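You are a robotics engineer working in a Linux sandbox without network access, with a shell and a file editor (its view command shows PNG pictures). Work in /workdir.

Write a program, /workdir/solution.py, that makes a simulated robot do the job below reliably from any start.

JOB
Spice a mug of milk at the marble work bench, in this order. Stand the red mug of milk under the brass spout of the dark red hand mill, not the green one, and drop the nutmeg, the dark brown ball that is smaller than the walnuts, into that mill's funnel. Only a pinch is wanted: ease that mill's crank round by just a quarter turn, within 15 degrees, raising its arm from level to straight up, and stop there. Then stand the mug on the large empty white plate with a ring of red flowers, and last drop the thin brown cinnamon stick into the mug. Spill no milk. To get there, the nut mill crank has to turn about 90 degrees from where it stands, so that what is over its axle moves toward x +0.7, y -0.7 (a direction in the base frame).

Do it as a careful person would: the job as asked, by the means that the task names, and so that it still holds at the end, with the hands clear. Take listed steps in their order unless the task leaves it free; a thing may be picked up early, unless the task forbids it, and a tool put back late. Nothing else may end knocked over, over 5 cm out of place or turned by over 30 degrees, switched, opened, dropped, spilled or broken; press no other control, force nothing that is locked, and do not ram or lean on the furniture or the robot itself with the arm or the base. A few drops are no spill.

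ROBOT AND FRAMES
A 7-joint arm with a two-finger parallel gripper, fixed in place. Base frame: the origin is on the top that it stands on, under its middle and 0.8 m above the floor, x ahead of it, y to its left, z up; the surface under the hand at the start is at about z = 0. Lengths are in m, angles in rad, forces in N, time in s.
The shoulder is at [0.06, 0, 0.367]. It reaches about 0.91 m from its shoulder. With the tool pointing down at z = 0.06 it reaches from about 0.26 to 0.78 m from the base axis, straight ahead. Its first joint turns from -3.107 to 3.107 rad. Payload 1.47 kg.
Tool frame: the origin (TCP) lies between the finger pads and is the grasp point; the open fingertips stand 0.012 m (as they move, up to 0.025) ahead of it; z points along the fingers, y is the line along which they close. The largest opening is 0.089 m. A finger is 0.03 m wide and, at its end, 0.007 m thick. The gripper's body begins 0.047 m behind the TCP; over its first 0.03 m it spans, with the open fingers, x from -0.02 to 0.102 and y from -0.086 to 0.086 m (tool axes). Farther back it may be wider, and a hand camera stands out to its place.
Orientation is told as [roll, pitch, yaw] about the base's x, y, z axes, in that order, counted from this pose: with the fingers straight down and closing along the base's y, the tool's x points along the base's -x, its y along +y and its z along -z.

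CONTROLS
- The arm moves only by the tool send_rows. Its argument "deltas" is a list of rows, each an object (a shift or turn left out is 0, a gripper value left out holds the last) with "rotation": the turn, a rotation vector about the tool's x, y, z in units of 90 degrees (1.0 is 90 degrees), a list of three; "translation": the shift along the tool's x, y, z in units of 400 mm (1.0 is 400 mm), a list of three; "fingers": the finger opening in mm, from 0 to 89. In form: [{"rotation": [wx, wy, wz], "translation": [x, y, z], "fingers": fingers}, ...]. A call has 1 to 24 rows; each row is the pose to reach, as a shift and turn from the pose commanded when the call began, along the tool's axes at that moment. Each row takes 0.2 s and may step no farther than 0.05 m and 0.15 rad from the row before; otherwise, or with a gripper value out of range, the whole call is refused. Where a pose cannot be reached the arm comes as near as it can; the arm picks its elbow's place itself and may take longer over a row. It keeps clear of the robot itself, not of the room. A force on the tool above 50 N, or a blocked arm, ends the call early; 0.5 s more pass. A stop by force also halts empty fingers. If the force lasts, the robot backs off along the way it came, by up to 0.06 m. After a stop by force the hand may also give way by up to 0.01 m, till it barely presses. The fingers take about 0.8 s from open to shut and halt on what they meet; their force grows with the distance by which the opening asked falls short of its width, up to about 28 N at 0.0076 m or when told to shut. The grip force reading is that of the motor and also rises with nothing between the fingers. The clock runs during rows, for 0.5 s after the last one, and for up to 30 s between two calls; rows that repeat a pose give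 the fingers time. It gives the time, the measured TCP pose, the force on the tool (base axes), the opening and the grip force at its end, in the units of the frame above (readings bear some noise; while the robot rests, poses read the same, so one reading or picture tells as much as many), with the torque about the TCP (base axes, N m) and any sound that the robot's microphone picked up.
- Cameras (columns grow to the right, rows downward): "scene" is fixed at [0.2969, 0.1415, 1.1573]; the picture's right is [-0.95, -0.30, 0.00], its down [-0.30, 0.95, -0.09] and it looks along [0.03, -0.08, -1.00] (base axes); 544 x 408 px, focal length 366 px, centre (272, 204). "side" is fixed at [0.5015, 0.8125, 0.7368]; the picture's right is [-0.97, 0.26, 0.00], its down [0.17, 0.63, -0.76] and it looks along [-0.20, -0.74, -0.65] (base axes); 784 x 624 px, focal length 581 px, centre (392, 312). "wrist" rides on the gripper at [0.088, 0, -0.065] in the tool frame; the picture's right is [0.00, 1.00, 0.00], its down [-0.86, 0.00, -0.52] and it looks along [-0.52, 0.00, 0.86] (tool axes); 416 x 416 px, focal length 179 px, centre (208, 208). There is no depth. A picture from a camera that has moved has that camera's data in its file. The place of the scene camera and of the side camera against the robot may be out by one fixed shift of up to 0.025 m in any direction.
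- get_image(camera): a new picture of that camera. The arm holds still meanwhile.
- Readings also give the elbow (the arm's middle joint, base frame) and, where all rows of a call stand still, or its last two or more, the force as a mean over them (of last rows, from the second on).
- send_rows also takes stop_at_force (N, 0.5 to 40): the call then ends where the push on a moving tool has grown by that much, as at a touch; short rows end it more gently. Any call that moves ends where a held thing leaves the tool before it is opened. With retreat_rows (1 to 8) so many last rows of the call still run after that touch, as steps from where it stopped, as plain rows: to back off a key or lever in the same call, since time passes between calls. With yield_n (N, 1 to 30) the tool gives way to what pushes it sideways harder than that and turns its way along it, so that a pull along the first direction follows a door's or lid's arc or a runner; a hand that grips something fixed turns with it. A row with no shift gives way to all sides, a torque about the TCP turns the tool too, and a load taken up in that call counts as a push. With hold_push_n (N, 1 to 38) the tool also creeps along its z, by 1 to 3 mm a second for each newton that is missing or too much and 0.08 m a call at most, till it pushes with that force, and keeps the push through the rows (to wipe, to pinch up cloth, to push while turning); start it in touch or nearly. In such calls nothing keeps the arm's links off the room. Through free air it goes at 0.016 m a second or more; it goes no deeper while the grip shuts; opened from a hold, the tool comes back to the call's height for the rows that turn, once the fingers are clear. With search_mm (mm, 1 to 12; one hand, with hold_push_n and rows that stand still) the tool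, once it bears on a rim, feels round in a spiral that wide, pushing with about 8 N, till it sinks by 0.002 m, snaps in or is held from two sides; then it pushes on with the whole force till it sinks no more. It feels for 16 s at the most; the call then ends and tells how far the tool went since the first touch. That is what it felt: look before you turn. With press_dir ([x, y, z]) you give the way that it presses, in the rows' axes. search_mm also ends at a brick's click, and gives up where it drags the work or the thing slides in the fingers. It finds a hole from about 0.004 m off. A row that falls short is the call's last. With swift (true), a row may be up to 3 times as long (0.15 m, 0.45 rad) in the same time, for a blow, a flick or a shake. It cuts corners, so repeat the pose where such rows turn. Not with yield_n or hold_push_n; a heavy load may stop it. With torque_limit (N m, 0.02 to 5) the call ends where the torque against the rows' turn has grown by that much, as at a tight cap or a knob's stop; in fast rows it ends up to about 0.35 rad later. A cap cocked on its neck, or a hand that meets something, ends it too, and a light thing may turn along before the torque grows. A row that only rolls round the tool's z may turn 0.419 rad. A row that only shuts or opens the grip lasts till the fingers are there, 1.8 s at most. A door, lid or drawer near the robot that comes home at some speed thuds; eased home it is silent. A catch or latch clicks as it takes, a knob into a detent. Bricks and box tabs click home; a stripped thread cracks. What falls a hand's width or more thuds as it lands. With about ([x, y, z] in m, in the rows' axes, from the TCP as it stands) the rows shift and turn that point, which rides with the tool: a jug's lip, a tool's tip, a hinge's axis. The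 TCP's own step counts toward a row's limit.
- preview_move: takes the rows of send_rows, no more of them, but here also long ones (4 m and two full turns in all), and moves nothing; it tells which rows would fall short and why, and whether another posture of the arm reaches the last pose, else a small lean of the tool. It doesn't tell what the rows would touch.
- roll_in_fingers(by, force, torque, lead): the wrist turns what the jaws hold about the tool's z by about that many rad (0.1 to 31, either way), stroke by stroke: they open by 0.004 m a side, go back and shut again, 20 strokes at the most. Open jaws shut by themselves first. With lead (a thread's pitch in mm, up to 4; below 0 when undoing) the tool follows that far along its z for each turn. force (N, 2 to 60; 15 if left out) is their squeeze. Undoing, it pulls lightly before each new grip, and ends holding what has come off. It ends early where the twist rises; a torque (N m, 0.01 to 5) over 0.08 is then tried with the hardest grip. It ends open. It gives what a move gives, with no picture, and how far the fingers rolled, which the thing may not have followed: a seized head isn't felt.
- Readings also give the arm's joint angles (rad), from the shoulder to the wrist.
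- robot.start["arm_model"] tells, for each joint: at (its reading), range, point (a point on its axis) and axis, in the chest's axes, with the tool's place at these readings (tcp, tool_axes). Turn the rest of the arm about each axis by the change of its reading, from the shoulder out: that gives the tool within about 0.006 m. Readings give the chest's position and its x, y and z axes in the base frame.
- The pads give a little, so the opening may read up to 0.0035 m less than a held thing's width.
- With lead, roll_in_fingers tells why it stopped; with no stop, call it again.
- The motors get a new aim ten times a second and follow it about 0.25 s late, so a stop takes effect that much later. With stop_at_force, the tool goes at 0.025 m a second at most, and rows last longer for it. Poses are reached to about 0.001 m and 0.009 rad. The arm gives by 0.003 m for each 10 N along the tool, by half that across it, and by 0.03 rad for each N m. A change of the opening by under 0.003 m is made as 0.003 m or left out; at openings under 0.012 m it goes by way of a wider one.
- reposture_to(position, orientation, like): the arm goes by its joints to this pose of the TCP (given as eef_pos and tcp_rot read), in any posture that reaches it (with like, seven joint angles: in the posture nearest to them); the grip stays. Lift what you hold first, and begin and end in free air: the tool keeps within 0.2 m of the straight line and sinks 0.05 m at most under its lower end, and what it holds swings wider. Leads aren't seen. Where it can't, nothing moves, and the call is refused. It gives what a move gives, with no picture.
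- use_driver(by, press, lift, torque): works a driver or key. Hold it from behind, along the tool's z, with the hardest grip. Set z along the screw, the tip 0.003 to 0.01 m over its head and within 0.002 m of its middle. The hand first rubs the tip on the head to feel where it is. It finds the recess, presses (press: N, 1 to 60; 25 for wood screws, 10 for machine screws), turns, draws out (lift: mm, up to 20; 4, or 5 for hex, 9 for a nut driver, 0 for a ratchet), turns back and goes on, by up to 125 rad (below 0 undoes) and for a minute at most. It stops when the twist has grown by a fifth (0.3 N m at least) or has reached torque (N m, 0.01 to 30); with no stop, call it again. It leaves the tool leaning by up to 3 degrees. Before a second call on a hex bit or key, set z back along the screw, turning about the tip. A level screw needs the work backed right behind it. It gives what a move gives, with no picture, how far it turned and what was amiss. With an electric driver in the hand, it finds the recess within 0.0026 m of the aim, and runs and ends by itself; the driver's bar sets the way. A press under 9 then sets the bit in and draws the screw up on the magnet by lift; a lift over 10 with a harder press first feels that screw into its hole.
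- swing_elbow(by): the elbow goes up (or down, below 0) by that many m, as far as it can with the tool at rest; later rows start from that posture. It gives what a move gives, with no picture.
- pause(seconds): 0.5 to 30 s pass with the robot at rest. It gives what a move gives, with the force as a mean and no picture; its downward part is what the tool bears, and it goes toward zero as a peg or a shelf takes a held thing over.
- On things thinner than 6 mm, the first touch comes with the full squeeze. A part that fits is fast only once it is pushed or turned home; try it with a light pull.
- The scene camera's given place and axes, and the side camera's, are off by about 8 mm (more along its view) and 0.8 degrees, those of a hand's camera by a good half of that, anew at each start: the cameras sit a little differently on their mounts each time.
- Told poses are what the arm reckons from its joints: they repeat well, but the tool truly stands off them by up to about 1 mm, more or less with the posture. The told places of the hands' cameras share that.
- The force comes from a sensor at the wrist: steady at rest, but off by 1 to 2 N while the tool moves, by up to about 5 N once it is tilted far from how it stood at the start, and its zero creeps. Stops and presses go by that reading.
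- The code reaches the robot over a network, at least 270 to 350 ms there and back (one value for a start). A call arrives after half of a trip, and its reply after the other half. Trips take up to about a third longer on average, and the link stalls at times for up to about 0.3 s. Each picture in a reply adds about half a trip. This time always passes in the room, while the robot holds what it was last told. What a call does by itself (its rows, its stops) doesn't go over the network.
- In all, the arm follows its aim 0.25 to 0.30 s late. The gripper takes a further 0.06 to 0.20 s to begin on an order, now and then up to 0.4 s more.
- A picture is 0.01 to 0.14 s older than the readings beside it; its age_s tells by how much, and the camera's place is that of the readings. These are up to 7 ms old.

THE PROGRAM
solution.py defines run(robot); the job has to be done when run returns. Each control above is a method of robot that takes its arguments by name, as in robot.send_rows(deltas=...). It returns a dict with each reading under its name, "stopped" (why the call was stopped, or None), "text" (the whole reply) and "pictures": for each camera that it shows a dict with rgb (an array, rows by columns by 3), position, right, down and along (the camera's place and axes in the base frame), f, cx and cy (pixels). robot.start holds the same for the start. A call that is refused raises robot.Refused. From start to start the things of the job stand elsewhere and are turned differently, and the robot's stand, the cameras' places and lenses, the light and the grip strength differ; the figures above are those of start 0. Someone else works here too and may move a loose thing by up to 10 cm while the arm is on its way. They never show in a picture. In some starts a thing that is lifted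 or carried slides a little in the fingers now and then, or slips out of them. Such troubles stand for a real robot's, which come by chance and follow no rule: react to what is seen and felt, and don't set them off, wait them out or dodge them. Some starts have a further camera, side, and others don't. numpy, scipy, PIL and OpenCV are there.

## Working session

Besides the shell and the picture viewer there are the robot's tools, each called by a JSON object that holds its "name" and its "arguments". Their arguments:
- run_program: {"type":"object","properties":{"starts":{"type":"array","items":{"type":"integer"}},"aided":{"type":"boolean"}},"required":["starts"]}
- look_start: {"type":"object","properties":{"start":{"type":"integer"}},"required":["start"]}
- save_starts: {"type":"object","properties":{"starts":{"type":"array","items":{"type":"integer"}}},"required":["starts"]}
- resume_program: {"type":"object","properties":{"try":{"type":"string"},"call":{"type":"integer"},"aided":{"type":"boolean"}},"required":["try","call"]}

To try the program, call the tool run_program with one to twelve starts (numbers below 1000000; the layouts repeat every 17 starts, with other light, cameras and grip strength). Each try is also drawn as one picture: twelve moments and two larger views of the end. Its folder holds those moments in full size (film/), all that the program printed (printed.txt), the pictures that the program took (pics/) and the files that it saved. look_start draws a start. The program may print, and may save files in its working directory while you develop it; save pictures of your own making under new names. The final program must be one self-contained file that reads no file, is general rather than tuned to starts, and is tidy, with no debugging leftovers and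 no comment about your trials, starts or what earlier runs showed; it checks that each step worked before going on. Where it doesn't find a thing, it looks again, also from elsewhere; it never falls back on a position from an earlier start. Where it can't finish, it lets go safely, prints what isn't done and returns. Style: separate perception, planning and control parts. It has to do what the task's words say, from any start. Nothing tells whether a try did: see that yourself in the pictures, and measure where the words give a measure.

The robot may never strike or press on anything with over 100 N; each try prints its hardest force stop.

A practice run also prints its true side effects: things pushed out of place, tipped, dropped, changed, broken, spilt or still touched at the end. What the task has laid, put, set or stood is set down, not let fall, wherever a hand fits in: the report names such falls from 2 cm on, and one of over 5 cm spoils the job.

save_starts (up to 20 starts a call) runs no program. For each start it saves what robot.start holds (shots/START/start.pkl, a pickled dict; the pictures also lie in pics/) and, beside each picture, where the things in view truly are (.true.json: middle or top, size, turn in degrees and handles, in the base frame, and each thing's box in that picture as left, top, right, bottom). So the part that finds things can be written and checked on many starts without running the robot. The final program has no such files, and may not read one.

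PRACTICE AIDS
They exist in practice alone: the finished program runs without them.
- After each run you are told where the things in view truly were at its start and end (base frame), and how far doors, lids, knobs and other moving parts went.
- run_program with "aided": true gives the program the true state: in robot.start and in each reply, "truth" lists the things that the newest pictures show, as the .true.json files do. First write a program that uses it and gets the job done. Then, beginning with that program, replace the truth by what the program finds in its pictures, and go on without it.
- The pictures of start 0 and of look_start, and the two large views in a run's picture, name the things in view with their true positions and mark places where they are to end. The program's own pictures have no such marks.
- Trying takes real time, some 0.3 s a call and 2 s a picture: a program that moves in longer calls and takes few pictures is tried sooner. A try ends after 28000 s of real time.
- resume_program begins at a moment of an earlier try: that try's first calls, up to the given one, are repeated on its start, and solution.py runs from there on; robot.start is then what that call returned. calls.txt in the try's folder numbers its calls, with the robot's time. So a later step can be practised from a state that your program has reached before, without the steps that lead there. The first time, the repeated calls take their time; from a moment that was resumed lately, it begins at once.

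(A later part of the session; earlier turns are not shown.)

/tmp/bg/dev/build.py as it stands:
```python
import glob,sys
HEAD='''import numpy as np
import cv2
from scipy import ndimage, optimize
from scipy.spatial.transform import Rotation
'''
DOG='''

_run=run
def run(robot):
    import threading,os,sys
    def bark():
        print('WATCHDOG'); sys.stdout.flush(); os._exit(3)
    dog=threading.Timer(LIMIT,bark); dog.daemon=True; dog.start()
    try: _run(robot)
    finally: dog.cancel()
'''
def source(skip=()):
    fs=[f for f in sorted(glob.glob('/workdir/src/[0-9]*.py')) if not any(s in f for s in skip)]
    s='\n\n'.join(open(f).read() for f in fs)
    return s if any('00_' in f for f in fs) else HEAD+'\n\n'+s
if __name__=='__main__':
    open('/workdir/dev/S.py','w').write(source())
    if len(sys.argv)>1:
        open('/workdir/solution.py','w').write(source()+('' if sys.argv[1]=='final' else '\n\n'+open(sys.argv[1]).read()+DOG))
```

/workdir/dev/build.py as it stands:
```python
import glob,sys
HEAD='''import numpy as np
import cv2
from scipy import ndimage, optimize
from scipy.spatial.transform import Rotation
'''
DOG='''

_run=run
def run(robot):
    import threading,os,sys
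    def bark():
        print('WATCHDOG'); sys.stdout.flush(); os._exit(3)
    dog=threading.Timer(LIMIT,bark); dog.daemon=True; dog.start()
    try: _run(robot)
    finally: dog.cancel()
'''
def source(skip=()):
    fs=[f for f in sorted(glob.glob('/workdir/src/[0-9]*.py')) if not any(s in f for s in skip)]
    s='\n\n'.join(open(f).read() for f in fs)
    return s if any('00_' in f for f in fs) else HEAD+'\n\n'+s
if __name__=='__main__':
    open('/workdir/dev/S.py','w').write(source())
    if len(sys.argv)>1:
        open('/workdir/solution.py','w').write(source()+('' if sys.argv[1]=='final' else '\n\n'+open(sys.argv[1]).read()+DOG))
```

```bash
cd /workdir; cat src/00_head.py src/10_arm.py src/26_eyes.py src/36_winding.py
```

```text
"""Spice a mug of milk: mug under the red mill, nutmeg in, a quarter turn, mug onto the plate, cinnamon in.

The parts, in order: the arm's geometry, perception, planning, control, and the job's steps.
Lengths are in metres and angles in radians, in the robot's base frame.
"""

import itertools
from collections import namedtuple

import cv2
import numpy as np
from scipy import ndimage, optimize, sparse
from scipy.sparse import csgraph
from scipy.spatial.distance import cdist
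from scipy.spatial.transform import Rotation, Slerp
# ---------------------------------------------------------------- the arm's geometry

DOWN = np.diag([-1.0, 1.0, -1.0])
UP = np.array([0.0, 0.0, 1.0])
OPEN = 0.0888
NO_LOAD = np.zeros((0, 4))


def turn(axis, angle):
    """Rotation matrices about a coordinate axis (0, 1, 2), for any array of angles."""
    angle = np.asarray(angle, float)
    i, j = (axis + 1) % 3, (axis + 2) % 3
    m = np.zeros(angle.shape + (3, 3))
    m[..., axis, axis] = 1
    m[..., i, i] = m[..., j, j] = np.cos(angle)
    m[..., j, i] = np.sin(angle)
    m[..., i, j] = -m[..., j, i]
    return m


def heading(angle):
    angle = np.asarray(angle, float)
    return np.stack([np.cos(angle), np.sin(angle), 0 * angle], -1)


def wrap(angle):
    return (angle + np.pi) % (2 * np.pi) - np.pi


def tool_axes(yaw, lean=0.0, side=0.0):
    """Fingers down, leaning toward `yaw` (camera underneath for lean > 0) and then along their closing line."""
    return turn(2, yaw) @ turn(0, side) @ turn(1, -np.asarray(lean, float)) @ DOWN


def tool_angles(axes):
    """The yaw, lean and side lean that give these axes."""
    yaw, side, back = Rotation.from_matrix(axes @ DOWN).as_euler("ZXY").T
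    return yaw, -back, side


def rotation_between(a, b):
    """Rotation vectors, in base axes, that take the axes a to the axes b."""
    m = b @ np.swapaxes(a, -1, -2)
    return Rotation.from_matrix(m.reshape(-1, 3, 3)).as_rotvec().reshape(m.shape[:-1])


def tip_reach(opening):
    """How far the fingertips stand ahead of the TCP; they swing forward as they close."""
    return -0.0305 + np.sqrt(0.0555 ** 2 - (0.0357 - (OPEN - opening) / 2) ** 2)


def beads(a, b, radius, count):
    return [[*p, radius] for p in np.linspace(a, b, count)]


def hand_spheres(opening):
    """Spheres (x, y, z, radius in the tool frame) round the body, camera and linkage, and round the fingers."""
    half, tip = opening / 2, tip_reach(opening)
    body = beads([0, 0, -0.165], [0, 0, -0.135], 0.042, 2)
    body += beads([0, -0.018, -0.112], [0, 0.018, -0.112], 0.037, 2)
    body += beads([0, -0.026, -0.086], [0, 0.026, -0.086], 0.030, 3)
    body += beads([0, -0.035, -0.064], [0, 0.035, -0.064], 0.021, 4)
    body += beads([-0.042, 0, -0.128], [-0.042, 0, -0.102], 0.022, 2)
    body += beads([0.040, 0, -0.125], [0.078, 0, -0.092], 0.011, 4) + [[0.096, 0, -0.078, 0.024]]
    fingers = []
    for s in (-1, 1):
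        knuckle = np.array([0, s * (half + 0.030), tip - 0.066])
        body += beads([0, s * 0.050, -0.080], knuckle, 0.013, 3)
        body += beads(knuckle, [0, s * (half + 0.011), tip - 0.048], 0.013, 3)[1:]
        for x in (-0.0105, 0, 0.0105):
            fingers += beads([x, s * (half + 0.004), tip - 0.004], [x, s * (half + 0.006), tip - 0.036], 0.005, 4)
    return np.array(body), np.array(fingers)


LINK_SPHERES = [np.array(s) for s in (
    beads([0, 0, -0.10], [0, -0.005, 0], 0.054, 3),
    beads([0, 0.080, 0], [0, 0.080, 0.11], 0.050, 3) + beads([0, 0.020, 0.13], [0, 0, 0.18], 0.050, 2),
    beads([0, 0, -0.08], [0.0525, 0.010, 0], 0.052, 3),
    beads([0, -0.070, 0], [-0.065, -0.065, 0.04], 0.048, 3) + beads([-0.0776, -0.02, 0.08], [-0.0776, 0, 0.16], 0.048, 3),
    beads([0, 0, -0.155], [0, -0.035, -0.125], 0.040, 2) + beads([0, -0.070, -0.095], [0, -0.075, 0], 0.038, 4),
    beads([0, -0.010, 0], [-0.076, 0, 0.005], 0.046, 3) + [[-0.076, 0, -0.02, 0.044], [-0.076, 0, 0.045, 0.044]],
)]
JOINT_AXES = (2, 1, 2, 1, 2, 1, 2)


class Kinematics:
    """Forward and inverse kinematics for whole arrays of postures, built from the robot's own arm model."""

    def __init__(self, start):
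        model = start["arm_model"]
        self.low, self.high = np.array(model["range"]).T
        points = np.array([*model["point"], model["tcp"]]) + start["chest position"]
        axes, before, self.offsets = np.eye(3), np.zeros(3), []
        for i, point in enumerate(points):
            self.offsets.append(axes.T @ (point - before))
            before = point
            if i < 7:
                axes = axes @ turn(JOINT_AXES[i], model["at"][i])
        self.mount = axes.T @ np.array(model["tool_axes"]).T
        self.mount = Rotation.from_matrix(self.mount).as_matrix()
        self.shoulder = points[0]

    def frames(self, q):
        """Origins and axes of the seven joints and, last, of the tool."""
        axes, origin, out = np.eye(3), np.zeros(q.shape[:-1] + (3,)), []
        for i in range(7):
            origin = origin + axes @ self.offsets[i]
            axes = axes @ turn(JOINT_AXES[i], q[..., i])
            out.append((origin, axes))
        return out + [(origin + axes @ self.offsets[7], axes @ self.mount)]

    def pose(self, q):
        return self.frames(np.asarray(q, float))[-1]

    def solve(self, q, position, axes, rounds=6, drift=0.0):
        """Damped least squares from the postures q; the spare freedom raises the elbow and shuns the limits."""
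        q = np.array(q, float)
        for n in range(rounds + 1):
            frames = self.frames(q)
            tcp, now = frames[-1]
            error = np.concatenate([position - tcp, 0.3 * rotation_between(now, axes)], -1)
            if n == rounds:
                return q, np.linalg.norm(error, axis=-1) < 5e-4
            spin = np.stack([frames[i][1][..., JOINT_AXES[i]] for i in range(7)], -2)
            origin = np.stack([frames[i][0] for i in range(7)], -2)
            rows = np.concatenate([np.cross(spin, tcp[..., None, :] - origin), 0.3 * spin], -1)
            wish = np.zeros_like(q)
            if drift and n < rounds - 3:
                wish[..., :3] = 4 * np.cross(spin[..., :3, :], frames[3][0][..., None, :] - self.shoulder)[..., 2]
                wish += 6 * (np.maximum(self.low + 0.5 - q, 0) - np.maximum(q - self.high + 0.5, 0))
                wish = drift * np.clip(wish, -1, 1)
            error = error - np.einsum("...ji,...j->...i", rows, wish)
            damping = 1e-5 + 0.02 * np.sum(error ** 2, -1)[..., None, None]
            square = np.swapaxes(rows, -1, -2) @ rows + damping * np.eye(6)
            step = (rows @ np.linalg.solve(square, error[..., None]))[..., 0] + wish
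            step /= np.maximum(1, np.abs(step).max(-1, keepdims=True) / 0.5)
            q = np.clip(q + step, self.low + 0.03, self.high - 0.03)

    def spheres(self, q, hand):
        """The arm's links and then the hand, each as an array of (x, y, z, radius) in the base frame."""
        frames = self.frames(np.asarray(q, float))
        return [placed(s, *f) for s, f in zip(LINK_SPHERES + [hand], frames[:6] + frames[7:])]


def placed(spheres, origin, axes):
    centres = spheres[..., :3] @ np.swapaxes(axes, -1, -2) + origin[..., None, :]
    return np.concatenate([centres, np.broadcast_to(spheres[..., 3:], centres.shape[:-1] + (1,))], -1)


STAND_LOW, STAND_HIGH = np.array([-0.141, -0.137, 0.066]), np.array([0.141, 0.226, 0.101])
POLE, POLE_RADIUS, PEDESTAL_RADIUS = np.array([-0.093, 0.176, 0.0]), 0.034, 0.11
class Eyes:
    """Turns the robot's pictures into views and finds the things of the job in them."""

    def __init__(self, start, kinematics):
        self.kinematics, self.error = kinematics, np.zeros(6)
        q, pictures = np.array(start["joint angles"]), start["pictures"]
        self.first = [make_view(p, kinematics, q, start["width"], name == "wrist") for name, p in pictures.items()]
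        position, axes = kinematics.pose(q)
        self.camera = (pictures["wrist"]["position"] - position) @ axes, np.array(pictures["wrist"]["along"]) @ axes

    def view(self, picture, q, opening, load):
        view = make_view(picture, self.kinematics, q, opening, True, load)
        view.position, view.axes = view.corrected(self.error)
        return view

    def calibrate(self, views):
        error = calibrate(views)
        if error is not None:
            self.error = error
            for view in views:
                view.position, view.axes = view.corrected(error)
        return error is not None

    @staticmethod
    def find(name, views, centre, reach, floor=0.0):
        """The thing within reach of a centre, or None."""
        if name == "mug":
            return find_mug(views, around(centre, reach + 0.06, 0.003), floor)
        if name == "plate":
            return find_plate(views, around(centre, reach + 0.11, 0.003))
        found = find_small(views, around(centre, reach + 0.05, 0.001 if reach < 0.2 else 0.0015), name, floor)
        return min(found, key=lambda f: f[0] + 5 * np.linalg.norm(f[1].position - centre))[1] if found else None

    @staticmethod
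    def mug_shift(view, position):
        """How far off its expected place the mug stands, as seen from close by; None if it isn't there."""
        found = fit_mug([view], position)
        return found - position if found is not None and np.linalg.norm(found - position) < 0.009 else None
# ---------------------------------------------------------------- planning: a winding way for the mug where there is little room

TIGHT_LEANS, TIGHT_SHIFT, JOINT_STEP = (0.64, 0.72, 0.58), 0.011, 0.06


class UprightWays:
    """Searches the postures in which the held mug is upright and low for a way from one set of them to another."""

    def __init__(self, planner, hand, lean, starts, ends):
        self.planner, self.hand, self.lean, self.roots = planner, hand, lean, [starts, ends]
        self.places = planner.kinematics.pose(np.array([starts[0], ends[0]]))[0]

    def step(self, q, aims):
        """One step from each posture toward its aim, and whether it gets nearer and leaves room."""
        planner, span = self.planner, np.abs(aims - q).max(1, keepdims=True)
        guess = q + (aims - q) / np.maximum(1, span / JOINT_STEP)
        position, axes = planner.kinematics.pose(guess)
        away = np.linalg.norm((position[:, None] - self.places)[..., :2], axis=-1)
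        lowest = np.minimum(self.places[:, 2] + 0.3 * np.maximum(away - 0.09, 0), MUG_GRIP_HEIGHT + 0.04).min(1)
        position[:, 2], axes = np.clip(position[:, 2], lowest, 0.2), tool_axes(tool_angles(axes)[0], self.lean)
        new, fine = planner.step(guess, position, axes)
        room = np.minimum(planner.arm_gap(new, self.hand), planner.gap(placed(self.hand, position, axes), ("bench", "mug", "handle")))
        nearer = np.linalg.norm(aims - q, axis=1) - np.linalg.norm(aims - new, axis=1) > 0.15 * JOINT_STEP
        return new, fine & nearer & (np.abs(new - q).max(1) < 2 * JOINT_STEP) & (room > np.minimum(0.001 + 0.1 * away.min(1), 0.014))

    def walks(self, starts, aims, most):
        """The postures passed from each start toward its aim, and which of the walks arrive."""
        walks, going, arrived = [[q] for q in starts], np.arange(len(starts)), np.zeros(len(starts), bool)
        for _ in range(most):
            q = np.array([walks[i][-1] for i in going]).reshape(-1, 7)
            arrived[going] = np.abs(aims[going] - q).max(1, initial=0) < JOINT_STEP
            q, going = q[~arrived[going]], going[~arrived[going]]
            if not len(going):
                break
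            q, fine = self.step(q, aims[going])
            going = going[fine]
            for i, posture in zip(going, q[fine]):
                walks[i].append(posture)
        return walks, arrived

    def ventures(self, nodes, count):
        """Nodes from thinly settled places, and for each a posture to head for, at a pose a little way off."""
        kinematics, random = self.planner.kinematics, self.planner.random
        places, axes = kinematics.pose(nodes)
        cells = np.column_stack([places / 0.03, nodes[:, ::2] / 0.8]).round()
        _, cell, crowd = np.unique(cells, axis=0, return_inverse=True, return_counts=True)
        chance = (1 + np.linalg.norm(places - places[0], axis=1) / 0.05) / crowd[cell.ravel()] ** 1.5
        seeds = random.choice(len(nodes), count, p=chance / chance.sum())
        aims, turned = places[seeds] + random.normal(0, 0.04, (count, 3)), turn(2, random.normal(0, 0.25, count)) @ axes[seeds]
        return seeds, kinematics.solve(nodes[seeds] + random.normal(0, 0.15, (count, 7)), aims, turned, 5, 0.05)[0]

    def connect(self):
        """Grow trees from both sets, toward each other and at random, the smaller more often. The way where they meet, or None."""
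        random, trees = self.planner.random, [(list(roots), [-1] * len(roots)) for roots in self.roots]
        for count in range(100):
            side = int(len(trees[1][0]) < len(trees[0][0])) ^ (count % 5 == 4)
            (nodes, parents), other = trees[side], np.array(trees[1 - side][0])
            own, met = np.array(nodes), random.permutation(len(other))[:600]
            gaps = cdist(other[met], own)
            nearest = np.argsort(gaps.min(1) * random.uniform(1, 2, len(met)))[:30]
            (seeds, aims), met = self.ventures(own, 90), met[nearest]
            tips = np.append(gaps[nearest].argmin(1), seeds)
            for i, (walk, arrived) in enumerate(zip(*self.walks(own[tips], np.vstack([other[met], aims]), 30))):
                tip = tips[i]
                for q in walk[1:]:
                    nodes.append(q)
                    parents.append(tip)
                    tip = len(nodes) - 1
                if arrived and i < len(met):
                    way = np.vstack([np.array(nodes)[ancestry(parents, tip)], other[ancestry(trees[1 - side][1], met[i])[::-1]]])
                    return way[::-1] if side else way
        return None

    def shorten(self, way):
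        for _ in range(14):
            a = self.planner.random.integers(len(way), size=60)
            b = np.minimum(a + self.planner.random.integers(4, 70, 60), len(way) - 1)
            walks, arrived = self.walks(way[a], way[b], 40)
            gains, untouched = np.where(arrived, b - a - [len(walk) for walk in walks], 0), np.ones(len(way), bool)
            pieces = list(way[:, None])
            for i in np.argsort(-gains)[:np.sum(gains > 0)]:
                if untouched[a[i]:b[i]].all():
                    untouched[a[i]:b[i]], pieces[a[i]:b[i]] = False, [walks[i]] + [way[:0]] * (b[i] - a[i] - 1)
            way = np.vstack(pieces)
        return way

    def stops(self, way):
        """As few of a way's postures as keep the arm on it when it goes straight in its joints from each to the next."""
        places, kept = self.planner.kinematics.pose(way)[0], [0]
        for i in range(2, len(way)):
            chord = self.planner.kinematics.pose(np.linspace(way[kept[-1]], way[i], 5))[0]
            strays = cdist(places[kept[-1]:i], between(chord[:-1], chord[1:], 8).reshape(-1, 3)).min(1).max()
            if strays > 0.003 or np.linalg.norm(chord[-1] - chord[0]) > 0.05 or np.abs(way[i] - way[kept[-1]]).max() > 0.3:
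                kept.append(i - 1)
        return way[kept[1:] + [len(way) - 1]]


def lifting_legs(planner, foot, yaw, lean):
    """In to the mug with the open hand, and up with the mug. Run backward, they stand it down."""
    skip = ("mug", "handle", "plate")
    approach = mug_approach(foot, yaw, lean, skip)
    grip, rise = approach.positions[:, -1], MUG_ENTRY_LIFT if under_spout(planner.world, foot) else 0.036
    return [approach, make_leg(between(grip, grip + rise * UP, 3), tool_axes(yaw, lean), hand_shape(0.076), skip)]


def plan_liftings(planner, foot, yaws, lean):
    """Ways to lift the mug from a place, in all sorts of postures, the roomiest first."""
    approach = mug_approach(foot, yaws, lean, ("mug", "handle", "plate"))
    free = np.flatnonzero(planner.gap(placed(approach.hand, approach.positions, approach.axes), approach.skip).min(1) > 0)
    if not len(free):
        return []
    tries = planner.random.choice(free, 1500)
    seeds = planner.random.uniform([-2.8, -1.2, -2.6, 1.5, -2.8, -1.3, -2.8], [2.8, 1.3, 2.6, 2.9, 2.8, 2.2, 2.8], (len(tries), 7))
    q, reached = planner.kinematics.solve(seeds, approach.positions[tries, 0], approach.axes[tries, 0], 25)
    return unlike(planner.search(None, lambda c: lifting_legs(planner, foot, c[:, 0], lean), choices(yaws[tries[reached]], [lean]),
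                                 np.zeros(reached.sum()), q[reached], enough=np.inf, rounds=30), 0.4)


def plan_winding(planner, mug, goal):
    """A way to take and lift the mug (as a list of one plan), and the postures that lead it on to the goal."""
    goal = goal + under_spout(planner.world, goal) * TIGHT_SHIFT * heading(planner.world.mill.yaw)
    for lean in TIGHT_LEANS:
        takes = plan_liftings(planner, mug.position, FINE_YAWS[np.abs(np.cos(FINE_YAWS - mug.yaw)) > 0.6], lean)
        puts = takes and plan_liftings(planner, goal, FINE_YAWS, lean)
        if not puts:
            continue
        takes = [take for take in takes if abs(wrap(take.choice[0] - takes[0].choice[0])) < 0.3][:12]
        yaws = [take.choice[0] for take in takes]
        hand = hand_shape(0.076, np.unique(np.vstack([mug_load(lean, mug.yaw - yaw) for yaw in set(yaws)]).round(4), axis=0))
        starts, ends = [np.array([plan.postures[-1] for plan in plans]) for plans in (takes, puts[:12])]
        ways = UprightWays(planner, hand, lean, starts, ends)
        way = ways.connect()
        if way is not None:
            return [takes[cdist(way[:1], starts).argmin()]], ways.stops(ways.shorten(way))
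    return [], None
```

```bash
cd /workdir; cat src/20_view.py src/22_relief.py
```

```text
# ---------------------------------------------------------------- perception: pictures

def ramp(x, low, high):
    return np.clip((x - low) / (high - low), 0, 1)


class View:
    """One picture with its camera's place; what the robot itself hides is marked as unseen."""

    def __init__(self, picture, robot_spheres, in_hand):
        self.in_hand = in_hand
        self.told = np.array(picture["position"], float), Rotation.from_matrix(
            np.column_stack([picture["right"], picture["down"], picture["along"]])).as_matrix()
        self.position, self.axes = self.told
        self.f, self.centre = picture["f"], np.array([picture["cx"], picture["cy"]]) - 0.5
        self.raw = np.ascontiguousarray(picture["rgb"][..., :3])
        self.seen = self._past_robot(robot_spheres)
        self.rgb = self._balanced()
        r, g, b = np.moveaxis(np.log(self.rgb + 0.1), -1, 0)
        self.rosy, self.golden = r - g, g - b
        self.ink, self.dark = -np.minimum(g, b), -np.maximum(r, g)

    def colour(self, name):
        """How much each pixel looks like a material, from 0 to 1."""
        rosy, golden = self.rosy, self.golden
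        return {"red": lambda: ramp(rosy, 0.12, 0.35) * ramp(rosy - 2 * golden, 0.0, 0.2),
                "copper": lambda: ramp(rosy, 0.3, 0.5) * ramp(golden, 0.1, 0.25),
                "brass": lambda: ramp(golden, 0.15, 0.35) * ramp(golden - rosy, -0.05, 0.1),
                "wood": lambda: ramp(rosy + golden, 0.08, 0.25) * ramp(self.dark, 0.2, 0.5),
                "warm": lambda: ramp(rosy + golden, 0.0, 0.3)}[name]()

    def corrected(self, error):
        position, axes = self.told
        return position + axes @ error[:3], axes @ Rotation.from_rotvec(error[3:]).as_matrix()

    def rays(self, pixels, axes=None):
        flat = np.concatenate([(pixels - self.centre) / self.f, np.ones(pixels.shape[:-1] + (1,))], -1)
        return flat / np.linalg.norm(flat, axis=-1, keepdims=True) @ (self.axes if axes is None else axes).T

    def project(self, points):
        local = (points - self.position) @ self.axes
        return np.where(local[..., 2:] > 0.01, self.centre + self.f * local[..., :2] / np.maximum(local[..., 2:], 0.01), -1e3)

    def at_pixels(self, image, pixels):
        grid = pixels.reshape(-1, pixels.shape[-2], 2).astype(np.float32)
        return cv2.remap(image, grid, None, cv2.INTER_LINEAR).reshape(pixels.shape[:-1] + image.shape[2:])

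    def sample(self, points, image=None):
        """The picture's values at points in space, and whether each is in sight."""
        pixels = self.project(points)
        return self.at_pixels(self.rgb if image is None else image, pixels), self.at_pixels(self.seen, pixels) > 0.99

    def pixel_size(self, point):
        return np.linalg.norm(point - self.position) / self.f

    def _past_robot(self, spheres):
        height, width = self.raw.shape[:2]
        rays = self.rays(np.dstack(np.meshgrid(np.arange(0, width, 4) + 1.5, np.arange(0, height, 4) + 1.5)))
        offset, radius = spheres[:, :3] - self.position, spheres[:, 3] + (0.005 if self.in_hand else 0.015)
        apart = np.linalg.norm(offset, axis=1)
        tangent = np.where(apart > radius + 0.012, np.sqrt(np.maximum(apart ** 2 - radius ** 2, 0)), np.inf)
        hidden = (rays @ offset.T > tangent).any(-1)
        ends = np.stack([(c - self.position) / (rays + 1e-9) for c in (STAND_LOW - 0.006, STAND_HIGH + 0.006)])
        hidden |= ends.max(0).min(-1) > np.maximum(ends.min(0).max(-1), 0)
        return cv2.resize((~hidden).astype(np.float32), (width, height), interpolation=cv2.INTER_NEAREST)

    def _balanced(self):
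        """The picture scaled so that the pale, almost colourless marble reads about (1, 1, 1)."""
        rgb = self.raw.astype(np.float32) + 4
        some = rgb[::3, ::3][self.seen[::3, ::3] > 0]
        if len(some) < 100:
            return rgb / 150
        some = some[some.min(1) >= np.percentile(some.min(1), 40)]
        tint = np.log(some[:, [0, 2]] / some[:, [1]])
        mode = np.median(tint, 0)
        for reach in (0.1, 0.06, 0.04, 0.03):
            near = np.linalg.norm(tint - mode, axis=1)
            near = near <= max(reach, np.percentile(near, 10))
            mode = np.median(tint[near], 0)
        return rgb / np.median(some[near], 0)


def match_features(views):
    """Pairs of pixels that show the same spot in two views: (first, second, pixels in each)."""
    sift, found, pairs = cv2.SIFT_create(1500, contrastThreshold=0.008, enable_precise_upscale=True), [], []
    for view in views:
        grey = np.clip(160 * view.rgb.mean(2), 0, 255).astype(np.uint8)
        keys, codes = sift.detectAndCompute(grey, cv2.erode(view.seen, np.ones((7, 7))).astype(np.uint8))
        found.append((np.array([k.pt for k in keys]), codes))
    for i, j in itertools.combinations(range(len(views)), 2):
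        (first, first_codes), (second, second_codes) = found[i], found[j]
        if min(len(first), len(second)) < 10:
            continue
        spots = [on_table(v.position, v.rays(p)) for v, p in ((views[i], first), (views[j], second))]
        near = (cdist(*spots) < 0.06).astype(np.uint8)
        best = [m[0] for m in cv2.BFMatcher().knnMatch(first_codes, second_codes, 2, near)
                if len(m) == 2 and m[0].distance < min(0.7 * m[1].distance, 260)]
        if best:
            pairs.append((i, j, first[[m.queryIdx for m in best]], second[[m.trainIdx for m in best]]))
    return pairs


def on_table(origin, rays, height=0.0):
    return origin + rays * (height - origin[2]) / np.minimum(rays[..., 2:], -0.05)


def calibrate(views):
    """How the hand camera sits off its told place (shift and turn in its own axes), from spots seen twice.

    Two rays to one spot have to meet, and for spots in the marble they have to meet at z = 0.
    """
    pairs = match_features(views)
    if sum(len(p[2]) for p in pairs) < 60:
        return None

    def gaps(error):
        poses, out = [v.corrected(error) for v in views], []
        for i, j, first, second in pairs:
            (a, a_axes), (b, b_axes) = poses[i], poses[j]
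            gap = on_table(a, views[i].rays(first, a_axes)) - on_table(b, views[j].rays(second, b_axes))
            middle = on_table(a, views[i].rays(first, a_axes))
            parallax = (a - middle) / a[2] - (b - middle) / b[2]
            parallax /= np.linalg.norm(parallax, axis=1, keepdims=True) + 1e-9
            blur = np.hypot(*[np.sum((c - middle) ** 2, 1) / c[2] for c in (a, b)]) / views[i].f
            out.append(np.column_stack([np.cross(parallax, gap)[:, 2], np.sum(parallax * gap, 1)]) / blur[:, None])
        return np.vstack(out)

    def misfit(error, weights):
        return np.concatenate([(gaps(error) * weights).ravel(), 0.3 * error / [0.005, 0.005, 0.007, 0.008, 0.008, 0.008]])

    error = np.zeros(6)
    for scale in (4, 2, 1, 0.6, 0.4, 0.3, 0.3, 0.3):
        off = gaps(error) / scale
        weights = 1 / (1 + np.column_stack([off[:, 0] ** 2, np.sum(off ** 2, 1)]))
        error = optimize.least_squares(misfit, error, args=(weights,), x_scale=0.005, max_nfev=2).x
    return error if np.sum(np.abs(gaps(error)).max(1) < 0.5) >= 40 else None


def make_view(picture, kinematics, q, opening, in_hand, load=NO_LOAD):
    body, fingers = hand_spheres(opening)
    hand = np.vstack([body[body[:, 0] < 0.03] if in_hand else body, fingers, load])
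    posts = beads([0.06, 0, 0.12], [0.06, 0, 0.26], 0.06, 4) + beads(POLE + 0.1 * UP, POLE + UP, POLE_RADIUS, 30)
    return View(picture, np.vstack(kinematics.spheres(q, hand) + [posts]), in_hand)
# ---------------------------------------------------------------- perception: how high the clutter stands

UNSEEN_HEIGHT = 0.1


class Frame:
    """A level frame on the bench. The mill's has x out along the spout and y along the axle toward the crank."""

    def __init__(self, origin, yaw):
        self.origin, self.yaw, self.axes = np.array([origin[0], origin[1], 0.0]), float(yaw), turn(2, yaw)

    def to_base(self, points):
        return self.origin + np.asarray(points, float) @ self.axes.T

    def to_local(self, points):
        return (np.asarray(points, float) - self.origin) @ self.axes


class Grid:
    """Square cells over a rectangle of a level frame."""

    def __init__(self, frame, low, high, cell):
        self.frame, self.low, self.cell = frame, np.array(low, float), cell
        x, y = np.meshgrid(*[np.arange(a, b, cell) for a, b in zip(low, high)], indexing="ij")
        self.local = np.dstack([x, y, 0 * x])
        self.points = frame.to_base(self.local)
        self.shape = x.shape

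    def index(self, points):
        return (self.frame.to_local(points)[..., :2] - self.low) / self.cell

    def point(self, index):
        return self.frame.to_base([*(self.low + self.cell * np.asarray(index)), 0.0])

    def near(self, point, radius):
        return np.linalg.norm(self.points[..., :2] - point[:2], axis=-1) < radius


def bench_grid(mill, cell):
    return Grid(mill, (-0.06, -0.62), (0.78, 0.62), cell)


def box_distance(points, low, high):
    out = np.maximum(low - points, points - high)
    return np.sqrt(np.einsum("...i,...i", *[np.maximum(out, 0)] * 2)) + np.minimum(out.max(-1), 0)


def blurred(image, sigma):
    return cv2.GaussianBlur(image, (0, 0), sigma)


def disc(radius):
    return cv2.getStructuringElement(cv2.MORPH_ELLIPSE, (2 * round(radius) + 1,) * 2)


def steep_enough(view, points, slope):
    return np.linalg.norm(points[..., :2] - view.position[:2], axis=-1) < slope * (view.position[2] - points[..., 2])


def measure_relief(views, grid):
    """The height of each cell: the level at which the views' local patterns agree, where they clearly do."""
    levels = np.arange(0, 0.17, 0.005)
    features = []
    for view in views:
        log = np.log(view.rgb + 0.15)
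        features.append(np.dstack([log.mean(2), log[..., 0] - log[..., 1], log[..., 2] - log[..., 1]]))
    agreement, counts = [], []
    for level in levels:
        total, squares, count = 0, 0, 0
        for view, image in zip(views, features):
            values, seen = view.sample(grid.points + level * UP, image)
            seen = cv2.erode((seen & steep_enough(view, grid.points, 1.35)).astype(np.float32), disc(3))
            values = values - blurred(values, 2.0)
            values *= (seen / np.sqrt(blurred(np.einsum("ijk,ijk->ij", values, values), 1.8) + 0.015 ** 2))[..., None]
            total, squares, count = total + values, squares + np.einsum("ijk,ijk->ij", values, values), count + seen
        shared = np.einsum("ijk,ijk->ij", total, total) - squares
        agreement.append(blurred(shared / (count * (count - 1) + 2.5), 1.6))
        counts.append(count)
    agreement = np.array(agreement)
    best, height = agreement.max(0), levels[agreement.argmax(0)]
    raised = (best > 0.3) & (best > agreement[0] + 0.08) & (height > 0.004)
    raised &= box_distance(grid.points + 0.08 * UP, STAND_LOW, STAND_HIGH) > 0.008
    labels, number = ndimage.label(raised)
    girth = grid.cell * np.sqrt(np.bincount(labels.ravel()))
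    tall = ndimage.mean(height, labels, np.arange(number + 1))
    raised &= (girth > np.maximum(0.009, 0.3 * tall))[labels]
    height = fill_hollows(ndimage.median_filter(np.where(raised, height, 0), 3), levels)
    hidden = (np.max(counts[:8], 0) < 3) & (box_distance(grid.points + 0.08 * UP, STAND_LOW, STAND_HIGH) > 0.07)
    hidden = cv2.morphologyEx(hidden.astype(np.uint8), cv2.MORPH_OPEN, disc(6))
    return np.maximum(height + 0.005 * (height > 0), UNSEEN_HEIGHT * hidden)


def fill_hollows(height, levels):
    """Only the rims of tins, cups and bowls show well, so what a rim encloses counts as solid."""
    filled = height.copy()
    for level in levels[1:]:
        closed = ndimage.binary_fill_holes(cv2.dilate((height >= level - 1e-4).astype(np.uint8), disc(3)))
        filled = np.maximum(filled, level * cv2.erode(closed.astype(np.uint8), disc(3)))
    return filled
```

```bash
cd /workdir; python3 dev/build.py final; cp -r src /tmp/src_013; python3 -m pyflakes solution.py 2>&1 | head; python3 -c "import ast;ast.parse(open('solution.py').read())"; wc solution.py; grep -n "pickle\|open(\|WATCHDOG\|print(" solution.py
```

```text
python3.13: No module named pyflakes
  2199  13617 115746 solution.py
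1822:            print("The hand camera could not be calibrated; its told place is used.")
2061:            print("The nutmeg does not show in the funnel; looking round the mill.")
2180:                print(f"Trouble: {trouble}.")
2184:                print(f"Trouble in drawing back: {trouble}.")
2197:            print("Not done: " + "; ".join(name for name, _ in steps[i:]) + ".")
2199:    print("The job is done.")
```

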